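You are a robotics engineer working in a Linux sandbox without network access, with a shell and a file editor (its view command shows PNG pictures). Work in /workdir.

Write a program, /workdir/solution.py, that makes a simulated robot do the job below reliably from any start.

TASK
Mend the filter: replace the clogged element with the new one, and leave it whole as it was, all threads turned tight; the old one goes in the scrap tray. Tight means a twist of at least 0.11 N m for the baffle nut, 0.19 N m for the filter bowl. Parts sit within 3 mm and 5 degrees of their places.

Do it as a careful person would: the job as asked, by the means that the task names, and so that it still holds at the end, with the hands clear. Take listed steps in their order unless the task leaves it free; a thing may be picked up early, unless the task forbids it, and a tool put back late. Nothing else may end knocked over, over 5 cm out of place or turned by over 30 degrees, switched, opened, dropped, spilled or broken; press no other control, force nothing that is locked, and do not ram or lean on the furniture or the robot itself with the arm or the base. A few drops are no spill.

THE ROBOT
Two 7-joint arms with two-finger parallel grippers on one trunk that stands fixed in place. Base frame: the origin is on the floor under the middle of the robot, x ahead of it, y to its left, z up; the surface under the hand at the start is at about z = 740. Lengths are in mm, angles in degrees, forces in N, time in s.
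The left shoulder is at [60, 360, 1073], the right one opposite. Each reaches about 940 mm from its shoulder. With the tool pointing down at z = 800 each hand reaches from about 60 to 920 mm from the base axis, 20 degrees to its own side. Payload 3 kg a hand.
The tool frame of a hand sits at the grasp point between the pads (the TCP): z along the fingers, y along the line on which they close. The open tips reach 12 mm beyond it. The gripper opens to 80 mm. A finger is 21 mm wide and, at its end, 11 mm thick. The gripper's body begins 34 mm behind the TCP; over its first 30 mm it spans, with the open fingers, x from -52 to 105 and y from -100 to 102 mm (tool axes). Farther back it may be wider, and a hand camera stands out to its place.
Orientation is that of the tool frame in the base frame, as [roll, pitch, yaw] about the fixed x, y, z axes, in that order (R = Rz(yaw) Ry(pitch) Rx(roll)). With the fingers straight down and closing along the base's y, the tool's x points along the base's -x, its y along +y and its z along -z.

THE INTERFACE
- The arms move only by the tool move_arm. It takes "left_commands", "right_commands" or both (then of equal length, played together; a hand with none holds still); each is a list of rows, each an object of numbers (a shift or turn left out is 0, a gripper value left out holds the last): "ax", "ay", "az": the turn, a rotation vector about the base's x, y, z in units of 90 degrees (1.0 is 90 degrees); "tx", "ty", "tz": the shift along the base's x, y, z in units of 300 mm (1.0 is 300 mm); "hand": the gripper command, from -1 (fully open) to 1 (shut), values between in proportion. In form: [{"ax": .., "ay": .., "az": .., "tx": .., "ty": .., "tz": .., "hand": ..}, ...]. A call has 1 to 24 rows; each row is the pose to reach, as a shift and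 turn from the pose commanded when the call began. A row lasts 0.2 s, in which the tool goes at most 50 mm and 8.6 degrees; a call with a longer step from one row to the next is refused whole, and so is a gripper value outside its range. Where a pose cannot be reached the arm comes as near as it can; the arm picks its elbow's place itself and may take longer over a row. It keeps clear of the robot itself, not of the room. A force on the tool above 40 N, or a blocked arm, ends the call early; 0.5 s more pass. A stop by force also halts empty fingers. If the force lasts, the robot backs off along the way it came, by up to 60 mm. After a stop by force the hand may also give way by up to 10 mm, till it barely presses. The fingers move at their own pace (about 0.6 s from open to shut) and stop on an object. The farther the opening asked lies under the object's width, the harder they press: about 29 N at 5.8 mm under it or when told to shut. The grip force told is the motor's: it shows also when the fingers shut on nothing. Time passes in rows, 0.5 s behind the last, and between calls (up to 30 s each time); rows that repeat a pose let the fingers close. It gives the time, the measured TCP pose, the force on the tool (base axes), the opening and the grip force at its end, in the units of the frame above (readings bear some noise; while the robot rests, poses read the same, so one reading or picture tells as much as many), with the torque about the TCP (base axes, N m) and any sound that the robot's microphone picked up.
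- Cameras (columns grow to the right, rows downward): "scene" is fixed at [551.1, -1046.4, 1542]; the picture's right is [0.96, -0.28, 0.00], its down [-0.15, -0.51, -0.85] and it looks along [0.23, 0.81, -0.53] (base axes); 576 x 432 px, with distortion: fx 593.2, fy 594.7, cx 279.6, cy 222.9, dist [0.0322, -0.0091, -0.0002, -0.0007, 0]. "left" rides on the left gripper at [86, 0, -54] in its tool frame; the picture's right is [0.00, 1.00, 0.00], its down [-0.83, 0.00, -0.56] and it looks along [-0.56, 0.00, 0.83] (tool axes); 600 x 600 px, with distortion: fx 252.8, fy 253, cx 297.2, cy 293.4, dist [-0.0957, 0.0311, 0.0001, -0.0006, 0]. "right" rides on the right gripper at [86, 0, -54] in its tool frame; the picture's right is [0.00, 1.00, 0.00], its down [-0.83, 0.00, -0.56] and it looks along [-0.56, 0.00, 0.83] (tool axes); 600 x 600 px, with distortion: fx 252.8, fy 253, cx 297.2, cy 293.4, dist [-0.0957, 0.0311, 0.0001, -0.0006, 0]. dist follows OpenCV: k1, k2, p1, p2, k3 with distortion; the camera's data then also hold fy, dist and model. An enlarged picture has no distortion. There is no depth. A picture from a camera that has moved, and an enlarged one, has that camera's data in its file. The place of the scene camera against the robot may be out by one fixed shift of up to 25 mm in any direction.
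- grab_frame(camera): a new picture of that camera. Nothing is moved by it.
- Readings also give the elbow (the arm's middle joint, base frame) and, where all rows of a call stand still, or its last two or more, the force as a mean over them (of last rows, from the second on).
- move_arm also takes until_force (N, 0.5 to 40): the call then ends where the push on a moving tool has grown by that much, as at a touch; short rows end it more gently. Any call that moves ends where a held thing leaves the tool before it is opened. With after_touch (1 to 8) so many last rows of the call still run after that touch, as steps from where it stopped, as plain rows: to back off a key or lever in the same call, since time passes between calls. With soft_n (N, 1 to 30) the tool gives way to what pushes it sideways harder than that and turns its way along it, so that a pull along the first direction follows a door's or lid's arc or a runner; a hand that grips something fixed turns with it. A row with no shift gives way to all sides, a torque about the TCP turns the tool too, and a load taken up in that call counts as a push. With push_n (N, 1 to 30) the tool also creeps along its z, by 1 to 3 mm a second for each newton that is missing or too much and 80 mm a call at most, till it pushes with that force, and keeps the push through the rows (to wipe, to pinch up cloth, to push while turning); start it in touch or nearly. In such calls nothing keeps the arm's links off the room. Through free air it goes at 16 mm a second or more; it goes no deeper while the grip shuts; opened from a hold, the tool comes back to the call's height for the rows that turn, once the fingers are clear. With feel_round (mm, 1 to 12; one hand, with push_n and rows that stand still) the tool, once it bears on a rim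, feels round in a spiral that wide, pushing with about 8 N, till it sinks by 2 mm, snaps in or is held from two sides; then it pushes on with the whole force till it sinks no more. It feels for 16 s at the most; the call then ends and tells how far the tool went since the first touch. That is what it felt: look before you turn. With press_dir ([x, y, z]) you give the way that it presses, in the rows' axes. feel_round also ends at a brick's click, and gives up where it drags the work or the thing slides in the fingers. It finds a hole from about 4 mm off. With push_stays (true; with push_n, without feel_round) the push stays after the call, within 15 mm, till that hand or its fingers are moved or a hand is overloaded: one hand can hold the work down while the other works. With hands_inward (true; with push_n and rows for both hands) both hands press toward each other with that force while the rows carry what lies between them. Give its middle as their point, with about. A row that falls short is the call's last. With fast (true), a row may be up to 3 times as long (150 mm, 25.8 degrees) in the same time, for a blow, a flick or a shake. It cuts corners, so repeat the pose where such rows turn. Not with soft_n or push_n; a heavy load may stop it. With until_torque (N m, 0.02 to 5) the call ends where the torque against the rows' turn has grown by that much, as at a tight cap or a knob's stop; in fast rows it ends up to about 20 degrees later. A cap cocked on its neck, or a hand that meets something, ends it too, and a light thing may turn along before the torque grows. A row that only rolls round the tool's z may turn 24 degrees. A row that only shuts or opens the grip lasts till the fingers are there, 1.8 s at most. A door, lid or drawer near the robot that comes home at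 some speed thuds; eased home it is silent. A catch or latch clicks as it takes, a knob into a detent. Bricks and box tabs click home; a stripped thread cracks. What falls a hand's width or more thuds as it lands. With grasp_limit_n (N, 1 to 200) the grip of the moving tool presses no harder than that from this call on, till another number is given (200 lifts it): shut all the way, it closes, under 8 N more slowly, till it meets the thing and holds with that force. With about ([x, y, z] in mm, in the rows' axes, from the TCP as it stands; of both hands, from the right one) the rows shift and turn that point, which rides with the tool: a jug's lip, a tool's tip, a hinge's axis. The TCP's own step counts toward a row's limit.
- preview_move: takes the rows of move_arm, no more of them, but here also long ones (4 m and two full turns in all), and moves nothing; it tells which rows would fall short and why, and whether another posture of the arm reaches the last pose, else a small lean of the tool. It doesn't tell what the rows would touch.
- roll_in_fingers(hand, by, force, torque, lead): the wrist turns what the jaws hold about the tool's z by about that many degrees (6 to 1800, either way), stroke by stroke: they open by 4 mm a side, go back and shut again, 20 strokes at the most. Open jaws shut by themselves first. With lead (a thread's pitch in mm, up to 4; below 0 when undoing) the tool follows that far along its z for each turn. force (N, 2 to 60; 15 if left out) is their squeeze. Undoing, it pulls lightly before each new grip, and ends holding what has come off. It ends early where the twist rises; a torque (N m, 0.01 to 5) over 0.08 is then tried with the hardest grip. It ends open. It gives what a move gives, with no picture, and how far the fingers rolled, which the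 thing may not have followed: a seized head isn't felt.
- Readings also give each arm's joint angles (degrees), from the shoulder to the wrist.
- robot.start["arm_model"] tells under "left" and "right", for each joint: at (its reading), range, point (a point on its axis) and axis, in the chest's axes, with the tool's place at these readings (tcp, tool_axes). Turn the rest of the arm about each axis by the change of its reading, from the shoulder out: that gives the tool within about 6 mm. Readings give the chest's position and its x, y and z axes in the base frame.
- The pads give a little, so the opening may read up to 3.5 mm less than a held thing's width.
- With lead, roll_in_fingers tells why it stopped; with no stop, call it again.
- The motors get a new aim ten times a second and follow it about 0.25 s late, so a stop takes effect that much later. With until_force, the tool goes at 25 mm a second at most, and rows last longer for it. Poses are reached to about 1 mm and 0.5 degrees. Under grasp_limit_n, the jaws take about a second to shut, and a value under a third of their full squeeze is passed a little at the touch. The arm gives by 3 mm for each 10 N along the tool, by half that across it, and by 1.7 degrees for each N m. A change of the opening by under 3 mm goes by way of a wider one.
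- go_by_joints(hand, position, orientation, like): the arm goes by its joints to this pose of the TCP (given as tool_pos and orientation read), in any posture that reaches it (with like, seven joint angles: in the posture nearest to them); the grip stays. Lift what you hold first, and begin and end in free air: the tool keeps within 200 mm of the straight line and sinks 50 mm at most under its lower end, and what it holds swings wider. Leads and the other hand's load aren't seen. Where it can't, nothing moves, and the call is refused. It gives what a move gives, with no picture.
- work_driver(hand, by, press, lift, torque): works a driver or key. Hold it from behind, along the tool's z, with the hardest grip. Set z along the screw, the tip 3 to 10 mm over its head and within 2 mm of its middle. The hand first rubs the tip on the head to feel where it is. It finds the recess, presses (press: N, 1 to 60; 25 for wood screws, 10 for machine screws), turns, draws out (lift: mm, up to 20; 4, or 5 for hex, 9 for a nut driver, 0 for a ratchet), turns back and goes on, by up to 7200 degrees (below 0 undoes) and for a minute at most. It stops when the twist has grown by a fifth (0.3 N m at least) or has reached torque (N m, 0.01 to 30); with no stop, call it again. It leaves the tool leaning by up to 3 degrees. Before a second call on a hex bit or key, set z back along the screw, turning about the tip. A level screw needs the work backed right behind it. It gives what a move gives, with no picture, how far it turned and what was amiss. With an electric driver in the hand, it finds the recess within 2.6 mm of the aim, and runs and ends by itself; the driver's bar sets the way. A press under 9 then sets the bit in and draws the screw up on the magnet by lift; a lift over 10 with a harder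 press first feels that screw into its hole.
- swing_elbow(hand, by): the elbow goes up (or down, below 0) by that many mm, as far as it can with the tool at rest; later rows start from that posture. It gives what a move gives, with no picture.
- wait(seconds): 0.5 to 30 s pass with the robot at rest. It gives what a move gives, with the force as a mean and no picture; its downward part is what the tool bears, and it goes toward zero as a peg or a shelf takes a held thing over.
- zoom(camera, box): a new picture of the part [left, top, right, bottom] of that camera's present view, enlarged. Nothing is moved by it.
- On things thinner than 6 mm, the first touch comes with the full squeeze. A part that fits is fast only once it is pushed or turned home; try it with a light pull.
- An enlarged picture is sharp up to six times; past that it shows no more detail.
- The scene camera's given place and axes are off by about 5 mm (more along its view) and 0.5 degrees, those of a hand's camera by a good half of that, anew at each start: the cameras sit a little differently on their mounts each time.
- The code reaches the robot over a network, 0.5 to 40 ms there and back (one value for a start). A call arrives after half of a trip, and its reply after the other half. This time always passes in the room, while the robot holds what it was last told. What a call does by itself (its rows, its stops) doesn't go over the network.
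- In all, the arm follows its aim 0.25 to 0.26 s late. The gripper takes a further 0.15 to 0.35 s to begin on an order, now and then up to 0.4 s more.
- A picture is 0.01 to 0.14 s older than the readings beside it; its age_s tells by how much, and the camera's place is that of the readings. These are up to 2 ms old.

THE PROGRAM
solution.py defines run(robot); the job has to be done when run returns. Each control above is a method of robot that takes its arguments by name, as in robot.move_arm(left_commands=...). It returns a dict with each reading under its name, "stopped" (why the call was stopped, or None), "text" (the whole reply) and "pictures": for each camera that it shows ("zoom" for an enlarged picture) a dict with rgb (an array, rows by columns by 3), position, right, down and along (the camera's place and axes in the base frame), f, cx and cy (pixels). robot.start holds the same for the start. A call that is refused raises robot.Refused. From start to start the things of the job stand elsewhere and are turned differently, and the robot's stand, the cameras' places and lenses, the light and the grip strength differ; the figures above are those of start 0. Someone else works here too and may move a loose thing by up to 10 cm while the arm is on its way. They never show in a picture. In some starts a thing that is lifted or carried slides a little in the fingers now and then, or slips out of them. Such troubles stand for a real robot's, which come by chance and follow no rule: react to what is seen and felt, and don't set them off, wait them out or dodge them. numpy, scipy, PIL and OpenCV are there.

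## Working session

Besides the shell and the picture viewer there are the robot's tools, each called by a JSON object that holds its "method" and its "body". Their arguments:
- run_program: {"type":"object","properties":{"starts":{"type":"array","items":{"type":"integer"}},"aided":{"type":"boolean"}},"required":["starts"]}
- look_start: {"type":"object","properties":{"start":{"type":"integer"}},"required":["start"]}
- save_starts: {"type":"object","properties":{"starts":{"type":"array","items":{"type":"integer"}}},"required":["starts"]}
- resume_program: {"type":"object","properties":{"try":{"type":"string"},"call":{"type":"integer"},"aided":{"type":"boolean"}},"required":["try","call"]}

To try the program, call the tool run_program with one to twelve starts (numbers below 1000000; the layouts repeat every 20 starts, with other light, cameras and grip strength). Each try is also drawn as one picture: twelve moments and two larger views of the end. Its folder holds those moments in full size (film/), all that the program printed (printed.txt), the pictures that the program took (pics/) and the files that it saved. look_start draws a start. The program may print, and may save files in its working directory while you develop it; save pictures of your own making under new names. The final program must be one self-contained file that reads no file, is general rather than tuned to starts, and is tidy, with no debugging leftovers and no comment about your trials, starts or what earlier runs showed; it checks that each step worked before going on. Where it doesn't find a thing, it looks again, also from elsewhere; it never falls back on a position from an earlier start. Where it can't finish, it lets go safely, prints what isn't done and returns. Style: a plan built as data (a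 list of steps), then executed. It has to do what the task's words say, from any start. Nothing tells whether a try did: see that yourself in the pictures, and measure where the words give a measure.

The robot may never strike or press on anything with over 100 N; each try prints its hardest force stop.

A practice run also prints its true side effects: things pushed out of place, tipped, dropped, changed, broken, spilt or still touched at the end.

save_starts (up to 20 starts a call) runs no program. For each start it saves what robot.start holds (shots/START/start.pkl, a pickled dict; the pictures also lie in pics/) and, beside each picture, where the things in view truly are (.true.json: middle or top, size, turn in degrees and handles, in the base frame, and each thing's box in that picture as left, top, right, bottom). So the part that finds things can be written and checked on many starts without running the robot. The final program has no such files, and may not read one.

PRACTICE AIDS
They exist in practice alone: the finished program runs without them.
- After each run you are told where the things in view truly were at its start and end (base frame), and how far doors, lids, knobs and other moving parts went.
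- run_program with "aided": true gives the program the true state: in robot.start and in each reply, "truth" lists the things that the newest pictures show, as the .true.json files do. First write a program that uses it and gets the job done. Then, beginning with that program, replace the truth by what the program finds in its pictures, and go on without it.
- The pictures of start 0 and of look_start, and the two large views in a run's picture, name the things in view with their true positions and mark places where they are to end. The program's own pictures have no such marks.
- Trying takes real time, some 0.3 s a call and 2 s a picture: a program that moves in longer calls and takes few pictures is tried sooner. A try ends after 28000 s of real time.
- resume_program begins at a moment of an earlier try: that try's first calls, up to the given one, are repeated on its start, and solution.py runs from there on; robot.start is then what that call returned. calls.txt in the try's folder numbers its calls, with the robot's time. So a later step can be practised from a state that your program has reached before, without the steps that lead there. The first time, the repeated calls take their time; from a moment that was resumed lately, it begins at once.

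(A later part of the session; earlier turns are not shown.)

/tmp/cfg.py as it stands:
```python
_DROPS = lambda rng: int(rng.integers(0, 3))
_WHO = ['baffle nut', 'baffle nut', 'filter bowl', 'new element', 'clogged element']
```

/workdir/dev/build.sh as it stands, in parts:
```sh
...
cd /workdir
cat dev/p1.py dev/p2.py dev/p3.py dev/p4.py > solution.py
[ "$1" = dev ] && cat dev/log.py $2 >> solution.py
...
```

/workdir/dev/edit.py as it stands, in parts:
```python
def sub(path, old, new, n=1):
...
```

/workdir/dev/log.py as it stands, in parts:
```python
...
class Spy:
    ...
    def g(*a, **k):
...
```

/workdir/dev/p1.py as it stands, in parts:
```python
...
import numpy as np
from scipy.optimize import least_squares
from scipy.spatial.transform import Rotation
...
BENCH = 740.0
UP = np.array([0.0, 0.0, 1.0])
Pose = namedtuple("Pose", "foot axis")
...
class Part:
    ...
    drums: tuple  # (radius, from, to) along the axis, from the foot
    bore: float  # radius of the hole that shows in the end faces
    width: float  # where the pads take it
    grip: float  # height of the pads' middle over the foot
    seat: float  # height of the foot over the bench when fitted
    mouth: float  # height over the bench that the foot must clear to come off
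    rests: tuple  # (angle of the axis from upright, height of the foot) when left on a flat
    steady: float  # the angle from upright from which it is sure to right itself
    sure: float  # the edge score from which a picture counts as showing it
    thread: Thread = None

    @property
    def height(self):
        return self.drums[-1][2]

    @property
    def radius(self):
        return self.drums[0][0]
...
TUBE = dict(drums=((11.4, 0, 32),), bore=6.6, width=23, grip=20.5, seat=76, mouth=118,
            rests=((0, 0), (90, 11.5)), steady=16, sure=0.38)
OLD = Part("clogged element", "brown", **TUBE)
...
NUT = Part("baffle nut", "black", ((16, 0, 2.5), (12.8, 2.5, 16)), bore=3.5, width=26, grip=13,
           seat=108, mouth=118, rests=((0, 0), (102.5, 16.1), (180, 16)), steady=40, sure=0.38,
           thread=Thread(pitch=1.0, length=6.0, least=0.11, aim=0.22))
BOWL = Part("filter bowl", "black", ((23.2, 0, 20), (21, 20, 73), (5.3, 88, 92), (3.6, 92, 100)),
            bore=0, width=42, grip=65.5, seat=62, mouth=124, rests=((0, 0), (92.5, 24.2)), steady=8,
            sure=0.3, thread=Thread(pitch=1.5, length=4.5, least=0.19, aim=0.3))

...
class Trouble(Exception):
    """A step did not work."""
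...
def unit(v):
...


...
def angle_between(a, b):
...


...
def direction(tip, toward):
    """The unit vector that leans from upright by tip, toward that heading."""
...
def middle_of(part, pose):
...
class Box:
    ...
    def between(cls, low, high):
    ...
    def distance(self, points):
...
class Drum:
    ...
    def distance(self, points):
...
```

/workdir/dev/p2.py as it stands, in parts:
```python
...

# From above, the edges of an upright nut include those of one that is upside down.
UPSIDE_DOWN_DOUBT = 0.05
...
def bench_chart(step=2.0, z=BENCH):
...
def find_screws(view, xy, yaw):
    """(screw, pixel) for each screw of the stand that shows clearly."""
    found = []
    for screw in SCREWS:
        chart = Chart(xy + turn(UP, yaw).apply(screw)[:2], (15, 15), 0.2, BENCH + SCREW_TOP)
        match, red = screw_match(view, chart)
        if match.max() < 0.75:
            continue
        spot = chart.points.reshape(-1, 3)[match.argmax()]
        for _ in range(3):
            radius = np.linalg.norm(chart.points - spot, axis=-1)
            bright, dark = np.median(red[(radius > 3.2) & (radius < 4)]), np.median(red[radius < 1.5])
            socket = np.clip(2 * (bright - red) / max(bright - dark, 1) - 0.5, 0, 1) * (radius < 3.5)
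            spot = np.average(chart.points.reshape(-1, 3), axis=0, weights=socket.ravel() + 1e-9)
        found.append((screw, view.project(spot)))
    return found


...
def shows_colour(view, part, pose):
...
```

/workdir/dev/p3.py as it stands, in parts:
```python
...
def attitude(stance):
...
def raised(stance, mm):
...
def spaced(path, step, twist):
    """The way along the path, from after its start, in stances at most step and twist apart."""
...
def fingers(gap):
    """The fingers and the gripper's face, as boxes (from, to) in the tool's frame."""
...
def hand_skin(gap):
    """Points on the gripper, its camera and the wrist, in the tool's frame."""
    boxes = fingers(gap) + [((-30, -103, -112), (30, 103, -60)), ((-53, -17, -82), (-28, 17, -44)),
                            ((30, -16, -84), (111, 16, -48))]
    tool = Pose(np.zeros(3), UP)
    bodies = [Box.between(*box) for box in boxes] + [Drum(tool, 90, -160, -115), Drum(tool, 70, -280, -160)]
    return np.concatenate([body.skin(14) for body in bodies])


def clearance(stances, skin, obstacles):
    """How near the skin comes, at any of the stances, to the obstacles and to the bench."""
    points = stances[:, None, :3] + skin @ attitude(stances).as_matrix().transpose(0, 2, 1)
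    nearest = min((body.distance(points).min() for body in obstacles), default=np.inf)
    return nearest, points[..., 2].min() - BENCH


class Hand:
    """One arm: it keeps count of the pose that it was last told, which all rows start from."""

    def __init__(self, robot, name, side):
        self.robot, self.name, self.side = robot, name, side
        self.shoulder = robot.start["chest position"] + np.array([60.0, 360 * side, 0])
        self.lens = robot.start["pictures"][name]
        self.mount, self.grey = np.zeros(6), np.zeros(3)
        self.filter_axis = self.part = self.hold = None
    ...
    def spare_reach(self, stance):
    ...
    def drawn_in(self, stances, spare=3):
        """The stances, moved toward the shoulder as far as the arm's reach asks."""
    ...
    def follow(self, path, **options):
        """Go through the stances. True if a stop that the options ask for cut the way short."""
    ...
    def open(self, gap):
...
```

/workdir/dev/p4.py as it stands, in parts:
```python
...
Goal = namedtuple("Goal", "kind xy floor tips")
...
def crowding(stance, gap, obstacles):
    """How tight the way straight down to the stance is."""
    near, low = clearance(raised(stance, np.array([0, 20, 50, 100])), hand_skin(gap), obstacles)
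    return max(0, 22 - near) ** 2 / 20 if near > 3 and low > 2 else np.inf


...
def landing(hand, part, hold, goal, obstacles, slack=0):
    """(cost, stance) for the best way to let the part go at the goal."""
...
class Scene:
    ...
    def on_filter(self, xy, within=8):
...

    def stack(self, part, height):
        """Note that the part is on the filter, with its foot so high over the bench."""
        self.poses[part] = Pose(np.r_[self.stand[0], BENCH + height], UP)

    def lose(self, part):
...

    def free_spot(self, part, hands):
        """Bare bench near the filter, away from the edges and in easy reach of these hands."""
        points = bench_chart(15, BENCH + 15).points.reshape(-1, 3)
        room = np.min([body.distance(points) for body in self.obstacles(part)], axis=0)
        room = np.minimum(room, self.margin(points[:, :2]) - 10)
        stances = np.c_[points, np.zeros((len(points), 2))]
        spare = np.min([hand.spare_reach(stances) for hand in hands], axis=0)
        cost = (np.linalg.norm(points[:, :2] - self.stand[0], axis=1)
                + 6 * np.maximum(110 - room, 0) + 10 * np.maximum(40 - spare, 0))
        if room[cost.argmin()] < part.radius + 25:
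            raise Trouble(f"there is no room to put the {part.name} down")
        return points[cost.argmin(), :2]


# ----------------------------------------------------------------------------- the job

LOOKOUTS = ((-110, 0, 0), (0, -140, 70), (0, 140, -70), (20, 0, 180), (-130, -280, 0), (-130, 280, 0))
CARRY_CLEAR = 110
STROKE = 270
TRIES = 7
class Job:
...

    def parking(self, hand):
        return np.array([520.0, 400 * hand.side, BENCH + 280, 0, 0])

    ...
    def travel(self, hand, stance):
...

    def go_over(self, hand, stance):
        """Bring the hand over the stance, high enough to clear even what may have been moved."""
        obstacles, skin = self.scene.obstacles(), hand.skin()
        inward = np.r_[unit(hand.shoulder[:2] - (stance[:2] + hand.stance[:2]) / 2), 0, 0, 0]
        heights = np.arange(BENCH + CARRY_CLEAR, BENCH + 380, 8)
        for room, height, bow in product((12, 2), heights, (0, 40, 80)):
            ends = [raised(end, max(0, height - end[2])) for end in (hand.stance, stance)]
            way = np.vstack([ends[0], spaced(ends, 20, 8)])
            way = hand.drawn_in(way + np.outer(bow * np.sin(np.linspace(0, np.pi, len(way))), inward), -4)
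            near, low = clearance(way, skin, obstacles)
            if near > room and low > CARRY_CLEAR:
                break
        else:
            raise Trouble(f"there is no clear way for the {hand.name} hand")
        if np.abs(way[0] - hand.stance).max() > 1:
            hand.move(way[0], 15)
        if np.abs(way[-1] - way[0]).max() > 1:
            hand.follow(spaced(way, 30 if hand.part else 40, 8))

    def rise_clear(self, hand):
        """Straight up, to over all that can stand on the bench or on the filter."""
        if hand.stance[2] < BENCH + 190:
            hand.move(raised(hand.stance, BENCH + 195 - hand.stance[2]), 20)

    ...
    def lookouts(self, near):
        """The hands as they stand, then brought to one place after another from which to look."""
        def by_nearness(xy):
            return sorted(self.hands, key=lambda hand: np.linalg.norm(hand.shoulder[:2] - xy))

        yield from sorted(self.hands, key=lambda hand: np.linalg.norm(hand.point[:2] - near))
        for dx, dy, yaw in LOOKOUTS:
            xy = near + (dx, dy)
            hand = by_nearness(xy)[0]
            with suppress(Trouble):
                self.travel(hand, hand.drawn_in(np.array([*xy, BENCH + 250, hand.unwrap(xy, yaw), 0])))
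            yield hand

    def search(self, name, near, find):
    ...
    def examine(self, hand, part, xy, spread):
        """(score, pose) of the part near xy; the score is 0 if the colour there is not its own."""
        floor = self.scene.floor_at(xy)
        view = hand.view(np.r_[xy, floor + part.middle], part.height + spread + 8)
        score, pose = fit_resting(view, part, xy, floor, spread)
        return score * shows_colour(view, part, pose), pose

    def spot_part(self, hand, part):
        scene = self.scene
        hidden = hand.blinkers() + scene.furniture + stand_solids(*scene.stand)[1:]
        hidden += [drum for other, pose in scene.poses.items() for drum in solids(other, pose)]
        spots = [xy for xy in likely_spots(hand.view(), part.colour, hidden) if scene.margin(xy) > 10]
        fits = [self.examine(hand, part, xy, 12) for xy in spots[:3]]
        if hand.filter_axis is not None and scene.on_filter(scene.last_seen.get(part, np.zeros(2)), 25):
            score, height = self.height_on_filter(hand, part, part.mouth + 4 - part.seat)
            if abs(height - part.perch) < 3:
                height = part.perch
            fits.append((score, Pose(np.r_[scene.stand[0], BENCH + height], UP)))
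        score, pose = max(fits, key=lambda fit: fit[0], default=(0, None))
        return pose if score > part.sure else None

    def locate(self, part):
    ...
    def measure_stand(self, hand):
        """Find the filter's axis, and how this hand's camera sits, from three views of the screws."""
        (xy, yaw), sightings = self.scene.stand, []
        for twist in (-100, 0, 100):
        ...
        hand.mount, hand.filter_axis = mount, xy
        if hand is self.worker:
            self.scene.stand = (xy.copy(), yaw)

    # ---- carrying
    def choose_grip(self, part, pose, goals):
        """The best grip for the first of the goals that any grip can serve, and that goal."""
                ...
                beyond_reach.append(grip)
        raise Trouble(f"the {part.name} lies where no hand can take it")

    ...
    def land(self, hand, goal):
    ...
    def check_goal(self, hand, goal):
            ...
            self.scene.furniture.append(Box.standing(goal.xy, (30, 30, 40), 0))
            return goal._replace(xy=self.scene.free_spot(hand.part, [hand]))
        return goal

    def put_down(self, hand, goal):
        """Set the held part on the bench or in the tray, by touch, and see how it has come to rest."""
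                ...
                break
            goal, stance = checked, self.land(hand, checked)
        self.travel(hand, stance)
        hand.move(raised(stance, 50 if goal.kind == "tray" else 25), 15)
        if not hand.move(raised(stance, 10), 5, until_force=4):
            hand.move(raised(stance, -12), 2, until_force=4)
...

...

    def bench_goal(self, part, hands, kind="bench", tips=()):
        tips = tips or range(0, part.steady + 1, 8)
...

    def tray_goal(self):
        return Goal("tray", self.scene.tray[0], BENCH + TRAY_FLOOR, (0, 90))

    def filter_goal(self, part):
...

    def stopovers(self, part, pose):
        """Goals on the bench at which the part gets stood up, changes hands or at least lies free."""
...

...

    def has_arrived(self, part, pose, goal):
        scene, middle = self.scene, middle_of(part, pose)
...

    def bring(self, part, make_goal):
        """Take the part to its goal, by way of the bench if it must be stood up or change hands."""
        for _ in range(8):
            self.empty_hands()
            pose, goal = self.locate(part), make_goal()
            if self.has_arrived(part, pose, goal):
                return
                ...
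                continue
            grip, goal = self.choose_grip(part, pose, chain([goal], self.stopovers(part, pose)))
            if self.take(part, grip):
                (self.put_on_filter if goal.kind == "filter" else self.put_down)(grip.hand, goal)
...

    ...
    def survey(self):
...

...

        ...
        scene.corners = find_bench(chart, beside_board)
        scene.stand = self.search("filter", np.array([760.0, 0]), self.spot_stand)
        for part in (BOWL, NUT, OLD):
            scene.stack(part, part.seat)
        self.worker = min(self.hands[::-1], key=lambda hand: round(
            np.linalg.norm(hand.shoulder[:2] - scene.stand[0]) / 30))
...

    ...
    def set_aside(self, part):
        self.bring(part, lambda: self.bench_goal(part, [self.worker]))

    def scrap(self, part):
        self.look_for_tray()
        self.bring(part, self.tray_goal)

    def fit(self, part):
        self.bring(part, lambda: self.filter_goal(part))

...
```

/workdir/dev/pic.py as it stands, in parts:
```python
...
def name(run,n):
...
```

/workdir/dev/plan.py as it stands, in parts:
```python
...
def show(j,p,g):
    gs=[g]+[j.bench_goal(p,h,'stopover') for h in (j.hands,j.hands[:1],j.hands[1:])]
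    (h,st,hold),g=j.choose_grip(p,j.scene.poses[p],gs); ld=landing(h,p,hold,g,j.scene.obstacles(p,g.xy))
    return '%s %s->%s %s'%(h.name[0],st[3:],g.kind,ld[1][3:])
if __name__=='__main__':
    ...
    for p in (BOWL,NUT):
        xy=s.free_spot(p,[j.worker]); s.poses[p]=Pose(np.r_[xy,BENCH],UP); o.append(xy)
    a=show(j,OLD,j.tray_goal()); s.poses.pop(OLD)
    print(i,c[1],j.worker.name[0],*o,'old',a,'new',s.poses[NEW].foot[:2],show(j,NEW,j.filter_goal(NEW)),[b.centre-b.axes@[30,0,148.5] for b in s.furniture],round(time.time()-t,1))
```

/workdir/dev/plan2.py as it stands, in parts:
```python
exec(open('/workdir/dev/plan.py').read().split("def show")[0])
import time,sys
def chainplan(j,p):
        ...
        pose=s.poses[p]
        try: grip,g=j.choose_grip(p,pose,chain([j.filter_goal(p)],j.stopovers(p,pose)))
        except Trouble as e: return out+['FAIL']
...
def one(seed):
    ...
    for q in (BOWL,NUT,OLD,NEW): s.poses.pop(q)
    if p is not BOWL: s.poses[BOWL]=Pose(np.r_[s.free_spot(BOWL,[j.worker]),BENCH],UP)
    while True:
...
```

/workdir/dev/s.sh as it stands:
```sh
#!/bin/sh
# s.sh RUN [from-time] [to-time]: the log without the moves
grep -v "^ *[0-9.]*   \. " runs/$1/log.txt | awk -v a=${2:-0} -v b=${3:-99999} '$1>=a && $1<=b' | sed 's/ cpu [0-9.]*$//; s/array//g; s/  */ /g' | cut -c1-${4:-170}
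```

```bash
cd /workdir
cp /tmp/cfg.py dev/cfg.py
cat > /tmp/e.py <<'EOF'
exec(open('dev/edit.py').read())
p1,p2,p3,p4='dev/p1.py','dev/p2.py','dev/p3.py','dev/p4.py'
between(p3,'    boxes = fingers(gap) + [','def clearance(','''    boxes = fingers(gap) + [((-32, -103, -112), (32, 103, -34)), ((-53, -17, -82), (-28, 17, -44)),
                            ((30, -16, -84), (111, 16, -48))]
    tool = Pose(np.zeros(3), UP)
    bodies = [Box.between(*box) for box in boxes] + [Drum(tool, 90, -160, -115), Drum(tool, 70, -280, -160)]
    bulge = 55 * direction(*np.mgrid[15:106:15, 0:360:15]).reshape(-1, 3)
    return np.concatenate([body.skin(14) for body in bodies] + [bulge + [0, y, -81] for y in (-55, 55)])


''')
between(p3,'def clearance(','class Hand:','''def clearance(stances, skin, obstacles):
    """How near the skin comes, at each of the stances, to the obstacles and to the bench."""
    points = stances[:, None, :3] + skin @ attitude(stances).as_matrix().transpose(0, 2, 1)
    nearest = np.full(len(stances), np.inf)
    for body in obstacles:
        nearest = np.minimum(nearest, body.distance(points).min(1))
    return nearest, points[..., 2].min(1) - BENCH


''')
sub(p4,'''    return max(0, 22 - near) ** 2 / 20 if near > 3 and low > 2 else np.inf''','''    return max(0, 22 - near.min()) ** 2 / 20 if near.min() > 3 and low.min() > 2 else np.inf''')
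between(p4,'    def go_over(self','    def rise_clear(','''    def go_over(self, hand, stance):
        """Bring the hand over the stance, clear even of what may have been moved; loads go low."""
        obstacles, skin = self.scene.obstacles() + self.scene.bowl_range(), hand.skin()
        way = np.vstack([hand.stance, spaced([hand.stance, stance], 10, 6)])
        unchecked = np.ones(len(way), bool)
        for _ in range(60):
            way = hand.drawn_in(way, -4)
            near, low = clearance(way[unchecked], skin, obstacles)
            unchecked[unchecked] = (near < 12) | (low < (LOAD_CLEAR if hand.part else HAND_CLEAR))
            if not unchecked.any():
                hand.follow(spaced([hand.stance, *way], 25 if hand.part else 35, 8))
                return
            unchecked = binary_dilation(unchecked, iterations=3)
            way[unchecked, 2] += 8
            too_high = unchecked & (way[:, 2] > BENCH + 240)
            way[too_high, :2] += 8 * unit(hand.shoulder[:2] - way[too_high, :2])
        raise Trouble(f"there is no clear way for the {hand.name} hand")

''')
sub(p1,'from scipy.optimize','from scipy.ndimage import binary_dilation\nfrom scipy.optimize')
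sub(p4,'CARRY_CLEAR = 110\n','HAND_CLEAR, LOAD_CLEAR = 110, 48\n')
between(p4,'    def free_spot(','# ----------------------------------------------------------------------------- the job','''    def bowl_range(self):
        """The space that the bowl, the one tall loose thing, may fill if someone moves it."""
        if BOWL not in self.poses or self.on_filter(self.poses[BOWL].foot):
            return []
        return [Drum(Pose(np.r_[self.poses[BOWL].foot[:2], BENCH], UP), BOWL.radius + 100, 0, BOWL.height)]

    def has_room_for(self, part, pose):
        """Whether the part could be in that pose without standing in something else."""
        middle = middle_of(part, pose)
        return all(body.distance(middle) > part.radius / 2 for body in self.obstacles(part))

    def free_spot(self, part, hands, near):
        """Bare bench near that place, well in from the edges and in easy reach of these hands."""
        points = bench_chart(15, BENCH + 15).points.reshape(-1, 3)
        room = np.min([body.distance(points) for body in self.obstacles(part)], axis=0)
        margin = self.margin(points[:, :2])
        stances = np.c_[points, np.zeros((len(points), 2))]
        spare = np.min([hand.spare_reach(stances) for hand in hands], axis=0)
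        cost = (np.linalg.norm(points[:, :2] - near, axis=1) + 6 * np.maximum(100 - room, 0)
                + np.maximum(220 - margin, 0) ** 2 / 50 + 10 * np.maximum(40 - spare, 0))
        if min(room[cost.argmin()], margin[cost.argmin()]) < part.radius + 25:
            raise Trouble(f"there is no room to put the {part.name} down")
        return points[cost.argmin(), :2]


''')
sub(p4,'self.scene.free_spot(hand.part, [hand]))','self.scene.free_spot(hand.part, [hand], goal.xy))')
between(p4,'    def bench_goal(','    def tray_goal(','''    def bench_goal(self, part, hands, near, kind="bench", tips=()):
        tips = tips or range(0, part.steady + 1, 8)
        return Goal(kind, self.scene.free_spot(part, hands, near), BENCH, tips)

''')
between(p4,'    def stopovers(','    def has_arrived(','''    def stopovers(self, part, pose, goal, nearby):
        """Goals on the bench at which the part gets stood up, changes hands or at least lies free."""
        tip, here = angle_between(pose.axis, UP), middle_of(part, pose)[:2]
        half_way = (104, 116) if part is NUT and tip > 150 else ()
        at_goal = np.array([*goal.xy, BENCH + 100, 0, 0])
        spots = [([hand], here) for hand in self.by_nearness(here) if hand.spare_reach(at_goal) > 10]
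        spots = spots * nearby + [(hands, goal.xy) for hands in (self.hands, self.hands[:1], self.hands[1:])]
        for (kind, tips), spot in product((("stopover", half_way), ("shift", (tip,))), spots):
            yield self.bench_goal(part, *spot, kind, tips)

    def empty_hands(self):
        for hand in self.hands:
            if hand.part:
                tips = [*range(0, hand.part.steady + 1, 8), *(tip for tip, _ in hand.part.rests)]
                self.put_down(hand, self.bench_goal(hand.part, [hand], hand.point[:2], tips=tips))

''')
sub(p4,'''        for _ in range(8):
            self.empty_hands()
            pose, goal = self.locate(part), make_goal()
''','''        for round_ in range(8):
            self.empty_hands()
            pose = self.locate(part)
            goal = make_goal(pose)
''')
sub(p4,'''            grip, goal = self.choose_grip(part, pose, chain([goal], self.stopovers(part, pose)))
''','''            stopovers = self.stopovers(part, pose, goal, nearby=round_ < 3)
            grip, goal = self.choose_grip(part, pose, chain([goal], stopovers))
''')
sub(p4,'''        raise Trouble(f"the {part.name} lies where no hand can take it")''','''        if not self.scene.on_filter(pose.foot):
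            self.scene.lose(part)
        raise Trouble(f"the {part.name} lies where no hand can take it")''')
sub(p4,'lambda: self.bench_goal(part, [self.worker]))','lambda pose: self.bench_goal(part, [self.worker], pose.foot[:2]))')
sub(p4,'self.bring(part, self.tray_goal)','self.bring(part, lambda pose: self.tray_goal())')
sub(p4,'lambda: self.filter_goal(part))','lambda pose: self.filter_goal(part))')
sub(p4,'''        def by_nearness(xy):
            return sorted(self.hands, key=lambda hand: np.linalg.norm(hand.shoulder[:2] - xy))

''','')
sub(p4,'hand = by_nearness(xy)[0]','hand = self.by_nearness(xy)[0]')
sub(p4,'''    def parking(self''','''    def by_nearness(self, xy):
        return sorted(self.hands, key=lambda hand: np.linalg.norm(hand.shoulder[:2] - xy))

    def parking(self''')
sub(p4,'''        if hand is self.worker:
            self.scene.stand = (xy.copy(), yaw)
''','''        if hand is self.worker:
            self.scene.place_stand(xy, yaw)
''')
sub(p4,'''    def stack(self''','''    def place_stand(self, xy, yaw):
        """Note where the stand is, with the filter on it whole."""
        self.stand = (xy.copy(), yaw)
        for part in (BOWL, NUT, OLD):
            self.stack(part, part.seat)

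    def stack(self''')
sub(p4,'''        scene.stand = self.search("filter", np.array([760.0, 0]), self.spot_stand)
        for part in (BOWL, NUT, OLD):
            scene.stack(part, part.seat)
''','''        scene.place_stand(*self.search("filter", np.array([760.0, 0]), self.spot_stand))
''')
sub(p4,'''        """(score, pose) of the part near xy; the score is 0 if the colour there is not its own."""''','''        """(score, pose) of the part near xy; the score is 0 if what is there cannot be the part."""''')
sub(p4,'''        return score * shows_colour(view, part, pose), pose
''','''        return score * (shows_colour(view, part, pose) and self.scene.has_room_for(part, pose)), pose
''')
sub(p4,'''scene.on_filter(scene.last_seen.get(part, np.zeros(2)), 25):''','''part in scene.last_seen:''')
sub(p4,'''            fits.append((score, Pose(np.r_[scene.stand[0], BENCH + height], UP)))''','''            fits.append((score - 0.1, Pose(np.r_[scene.stand[0], BENCH + height], UP)))''')
s=open(p4).read().replace('part.sure','SURE'); open(p4,'w').write(s)
sub(p1,'    sure: float  # the edge score from which a picture counts as showing it\n','')
sub(p1,', steady=16, sure=0.38)',', steady=16)')
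sub(p1,', steady=40, sure=0.38,',', steady=40,')
sub(p1,'            sure=0.3, thread','            thread')
sub(p2,'# From above, the edges','SURE = 0.42  # the edge score from which a picture counts as showing a part\n# From above, the edges')
sub(p4,'''        for _ in range(3):
            self.travel(hand, stance)
            checked''','''        for _ in range(3):
            self.travel(hand, raised(stance, 110 if goal.kind == "tray" else 0))
            checked''')
sub(p4,'''            goal, stance = checked, self.land(hand, checked)
        self.travel(hand, stance)
''','''            goal, stance = checked, self.land(hand, checked)
        else:
            self.travel(hand, stance)
''')
# planning tests
sub('dev/plan.py',"""    gs=[g]+[j.bench_goal(p,h,'stopover') for h in (j.hands,j.hands[:1],j.hands[1:])]
    (h,st,hold),g=j.choose_grip(p,j.scene.poses[p],gs); ld=landing(h,p,hold,g,j.scene.obstacles(p,g.xy))
    return '%s %s->%s %s'%(h.name[0],st[3:],g.kind,ld[1][3:])""","""    (h,st,hold,sk),g=j.choose_grip(p,j.scene.poses[p],chain([g],j.stopovers(p,j.scene.poses[p],g,True))); ld=landing(h,p,hold,g,j.scene.obstacles(p,g.xy))
    return '%s %s->%s %s room %.0f'%(h.name[0],st[3:],g.kind,ld[1][3:],clearance(st[None],hand_skin(p.opening),j.scene.obstacles(p,j.scene.poses[p].foot))[0][0])""")
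sub('dev/plan.py','s.free_spot(p,[j.worker])','s.free_spot(p,[j.worker],c)')
sub('dev/plan.py',"[b.centre-b.axes@[30,0,148.5] for b in s.furniture],","")
sub('dev/plan2.py','j.stopovers(p,pose)','j.stopovers(p,pose,j.filter_goal(p),k<3)')
sub('dev/plan2.py','s.free_spot(BOWL,[j.worker])','s.free_spot(BOWL,[j.worker],c)')
EOF
python3 /tmp/e.py && dev/build.sh final && python3 dev/lint.py && python3 dev/plan.py
```

```text
1533 solution.py
undefined set()
unused ['run', '_']
odd attrs {'_replace'}
0 -100.0 r [ 730. -255.] [ 760. -375.] old l [-40. -16.]->tray [  0. -16.] room 24 new [ 836. -291.] r [20.  0.]->filter [70.  0.] room 21 4.4
1 -250.0 r [ 790. -420.] [ 760. -540.] old r [50. -8.]->tray [ 0. -8.] room 25 new [ 847. -281.] r [10.  0.]->filter [50.  0.] room 4 5.9
2 0.0 r [ 760. -270.] [ 715. -150.] old l [-70.  -8.]->tray [ 0. -8.] room 25 new [ 818. -172.] r [30. -8.]->filter [70. -8.] room 19 5.5
3 -150.0 r [ 790. -420.] [ 760. -540.] old r [ 60. -24.]->tray [ 20. -24.] room 23 new [ 767. -306.] r [60.  0.]->filter [60.  0.] room 22 5.1
4 50.0 l [790. 435.] [775. 165.] old l [-70.   0.]->tray [-0.  0.] room 26 new [ 795. -237.] r [50. -8.]->filter [30. -8.] room 150 4.4
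5 -100.0 r [ 790. -360.] [ 760. -480.] old l [-40. -16.]->tray [  0. -16.] room 24 new [ 774. -250.] r [60.  0.]->filter [70.  0.] room 21 4.5
6 0.0 r [ 775. -135.] [ 805. -300.] old l [-70.  -8.]->tray [ 0. -8.] room 25 new [ 731. -219.] r [60. -8.]->filter [70. -8.] room 28 5.4
7 0.0 r [ 775. -165.] [ 805. -285.] old l [-70.  -8.]->tray [-0. -8.] room 25 new [663.  48.] r [10. -8.]->filter [70. -8.] room 28 7.4
8 0.0 r [ 790. -315.] [ 760. -120.] old l [-70.  -8.]->tray [-0. -8.] room 25 new [ 773. -197.] r [70. -8.]->filter [70. -8.] room 19 6.9
9 -150.0 r [ 790. -375.] [ 760. -495.] old r [ 60. -24.]->tray [ 20. -24.] room 23 new [ 767. -259.] r [70. -8.]->filter [60. -8.] room 21 4.8
10 -50.0 r [ 730. -210.] [ 790. -330.] old l [-30.  -8.]->tray [ 0. -8.] room 25 new [ 834. -226.] r [160.   8.]->filter [100.   8.] room 21 5.5
11 -50.0 r [ 775. -330.] [ 790. -180.] old l [-30.  -8.]->tray [ 0. -8.] room 25 new [ 725. -232.] r [80.  0.]->filter [70.  0.] room 21 5.3
12 50.0 l [790. 435.] [775. 165.] old l [-70.   0.]->tray [0. 0.] room 26 new [794. -94.] r [60. -8.]->filter [30. -8.] room 35 6.1
13 -150.0 r [ 775. -315.] [ 775. -435.] old r [ 60. -24.]->tray [ 20. -24.] room 23 new [ 708. -184.] r [ 10. -16.]->filter [ 60. -16.] room 6 11.9
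14 -100.0 r [ 790. -390.] [ 700. -255.] old l [-40. -16.]->tray [ -0. -16.] room 24 new [ 804. -278.] r [50.  0.]->filter [70.  0.] room 24 6.7
15 -50.0 r [ 745. -210.] [ 775. -330.] old l [-30.  -8.]->tray [ 0. -8.] room 25 new [ 847. -242.] r [150.   8.]->filter [100.   8.] room 23 6.8
16 -100.0 r [ 790. -270.] [ 760. -390.] old l [-40. -16.]->tray [ -0. -16.] room 24 new [ 666. -261.] r [40.  0.]->filter [70.  0.] room 27 6.3
17 50.0 l [790. 435.] [775. 165.] old l [-70.   0.]->tray [0. 0.] room 26 new [758. -33.] r [ 90. -16.]->filter [ 80. -16.] room 13 7.9
18 -100.0 r [ 790. -270.] [ 760. -390.] old l [-40. -16.]->tray [  0. -16.] room 24 new [709.   2.] r [90.  8.]->filter [70.  8.] room 22 6.7
19 -50.0 r [ 775. -210.] [ 805. -330.] old l [-30.  -8.]->tray [ 0. -8.] room 25 new [ 668. -285.] r [50.  0.]->filter [70.  0.] room 49 6.3
```

```bash
cd /workdir && wc -l dev/p*.py solution.py && cat dev/p1.py
```

```text
   197 dev/p1.py
   362 dev/p2.py
   229 dev/p3.py
   745 dev/p4.py
     7 dev/pic.py
    31 dev/plan.py
    32 dev/plan2.py
  1533 solution.py
  3136 total
"""Change the element of an air filter that is bolted, bowl up, to a service stand.

Lengths are in mm, angles in degrees, forces in N and twists in N m. A round part's pose is the
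middle of its foot and the unit vector of its axis. PLAN, at the end, lists the steps of the job.
"""
from collections import namedtuple
from contextlib import suppress
from dataclasses import dataclass
from functools import lru_cache
from itertools import chain, product

import cv2
import numpy as np
from scipy.ndimage import binary_dilation
from scipy.optimize import least_squares
from scipy.spatial.transform import Rotation

# ----------------------------------------------------------------------------- the things

BENCH = 740.0
UP = np.array([0.0, 0.0, 1.0])

Pose = namedtuple("Pose", "foot axis")
Thread = namedtuple("Thread", "pitch length least aim")


@dataclass(frozen=True)
class Part:
    name: str
    colour: str
    drums: tuple  # (radius, from, to) along the axis, from the foot
    bore: float  # radius of the hole that shows in the end faces
    width: float  # where the pads take it
    grip: float  # height of the pads' middle over the foot
    seat: float  # height of the foot over the bench when fitted
    mouth: float  # height over the bench that the foot must clear to come off
    rests: tuple  # (angle of the axis from upright, height of the foot) when left on a flat
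    steady: float  # the angle from upright from which it is sure to right itself
    thread: Thread = None

    @property
    def height(self):
        return self.drums[-1][2]

    @property
    def radius(self):
        return self.drums[0][0]

    @property
    def perch(self):
        """Height of the foot over the bench when put on the filter, before any screwing."""
        return self.seat + (self.thread.length if self.thread else 0)

    @property
    def opening(self):
        return round(self.width + 20)

    @property
    def thinnest(self):
        """The least that the opening reads while the part is between the pads."""
        return min(self.width, self.height) - 4.5

    @property
    def middle(self):
        """Height of the middle of what is not see-through."""
        return self.drums[0][2] / 2 if self.height > 50 else self.height / 2


TUBE = dict(drums=((11.4, 0, 32),), bore=6.6, width=23, grip=20.5, seat=76, mouth=118,
            rests=((0, 0), (90, 11.5)), steady=16)
OLD = Part("clogged element", "brown", **TUBE)
NEW = Part("new element", "white", **TUBE)
NUT = Part("baffle nut", "black", ((16, 0, 2.5), (12.8, 2.5, 16)), bore=3.5, width=26, grip=13,
           seat=108, mouth=118, rests=((0, 0), (102.5, 16.1), (180, 16)), steady=40,
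           thread=Thread(pitch=1.0, length=6.0, least=0.11, aim=0.22))
BOWL = Part("filter bowl", "black", ((23.2, 0, 20), (21, 20, 73), (5.3, 88, 92), (3.6, 92, 100)),
            bore=0, width=42, grip=65.5, seat=62, mouth=124, rests=((0, 0), (92.5, 24.2)), steady=8,
            thread=Thread(pitch=1.5, length=4.5, least=0.19, aim=0.3))

SCREWS = np.array([[-35, -50, 0], [-35, 50, 0], [35, 50, 0], [35, -50, 0]], float)
SCREW_TOP = 11.4
PLATE, HEAD, PORTS = (45, 60, 8), (33, 26, 62), (11, 52, 54)  # half length, half width, height
TRAY, TRAY_FLOOR = (45, 60, 35), 4.0
BOARD_WIDTH, BOARD_FACE, BOARD_LEAN = 420, 297, 27


class Trouble(Exception):
    """A step did not work."""


class Slip(Exception):
    """A carried part has left the fingers, above xy."""

    def __init__(self, part, xy):
        super().__init__(f"the {part.name} slipped out of the fingers")
        self.part, self.xy = part, xy


# ----------------------------------------------------------------------------- geometry

def unit(v):
    return v / (np.linalg.norm(v, axis=-1, keepdims=True) + 1e-12)


def turn(axis, degrees):
    return Rotation.from_rotvec(np.multiply.outer(degrees, axis), degrees=True)


def wrap(degrees):
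    return (degrees + 180) % 360 - 180


def angle_between(a, b):
    return np.degrees(np.arccos(np.clip(np.dot(unit(a), unit(b)), -1, 1)))


def heading(v):
    return np.degrees(np.arctan2(v[..., 1], v[..., 0]))


def direction(tip, toward):
    """The unit vector that leans from upright by tip, toward that heading."""
    tip, toward = np.broadcast_arrays(np.radians(tip), np.radians(toward))
    return np.stack([np.sin(tip) * np.cos(toward), np.sin(tip) * np.sin(toward), np.cos(tip)], -1)


def is_lying(pose):
    return abs(pose.axis[2]) < 0.9


def middle_of(part, pose):
    return pose.foot + part.middle * pose.axis


def end_for_end(part, pose):
    return Pose(pose.foot + part.height * pose.axis, -pose.axis)


class Box:
    def __init__(self, centre, half, rotation=Rotation.identity()):
        self.centre, self.half = np.array(centre, float), np.array(half, float)
        self.axes = rotation.as_matrix()

    @classmethod
    def standing(cls, xy, size, yaw):
        return cls([*xy[:2], BENCH + size[2] / 2], [size[0], size[1], size[2] / 2], turn(UP, yaw))

    @classmethod
    def between(cls, low, high):
        return cls(np.add(low, high) / 2, np.abs(np.subtract(high, low)) / 2)

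    def distance(self, points):
        out = np.abs((points - self.centre) @ self.axes) - self.half
        return np.linalg.norm(np.maximum(out, 0), axis=-1) + np.minimum(out.max(-1), 0)

    def skin(self, spacing=1e9):
        """Points on the surface; by default just the corners."""
        ticks = [np.linspace(-1, 1, int(np.ceil(2 * h / spacing)) + 1) for h in self.half]
        grid = np.array(list(product(*ticks)))
        return self.centre + (grid[np.abs(grid).max(1) == 1] * self.half) @ self.axes.T


class Drum:
    def __init__(self, pose, radius, low, high):
        self.centre = pose.foot + pose.axis * (low + high) / 2
        self.axis, self.radius, self.half = pose.axis, radius, (high - low) / 2

    def distance(self, points):
        rel = points - self.centre
        along = rel @ self.axis
        across = np.linalg.norm(rel - along[..., None] * self.axis, axis=-1) - self.radius
        along = np.abs(along) - self.half
        outside = np.hypot(np.maximum(along, 0), np.maximum(across, 0))
        return outside + np.minimum(np.maximum(along, across), 0)

    def skin(self, spacing=1e9):
        side = unit(np.cross(self.axis, [0.3, 0.9, 0.1]))
        ring = turn(self.axis, np.arange(0, 360, 30)).apply(side) * self.radius
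        levels = np.linspace(-self.half, self.half, int(np.ceil(2 * self.half / spacing)) + 1)
        return np.concatenate([self.centre + ring + self.axis * h for h in levels])


def solids(part, pose):
    return [Drum(pose, *drum) for drum in part.drums]


def stand_solids(xy, yaw):
    foot = Pose(np.array([*xy, BENCH]), UP)
    return ([Box.standing(xy, size, yaw) for size in (PLATE, HEAD, PORTS)]
            + [Drum(foot, 20, 62, 76), Drum(foot, 5.5, 76, 118)])


def tray_solids(xy, yaw):
    (a, b, height), spin = TRAY, turn(UP, yaw)
    walls = [((side * (a - 3), 0, 0), (3, b, height)) for side in (-1, 1)]
    walls += [((0, side * (b - 3), 0), (a, 3, height)) for side in (-1, 1)]
    return [Box.standing(xy + spin.apply(offset)[:2], size, yaw) for offset, size in walls]
```

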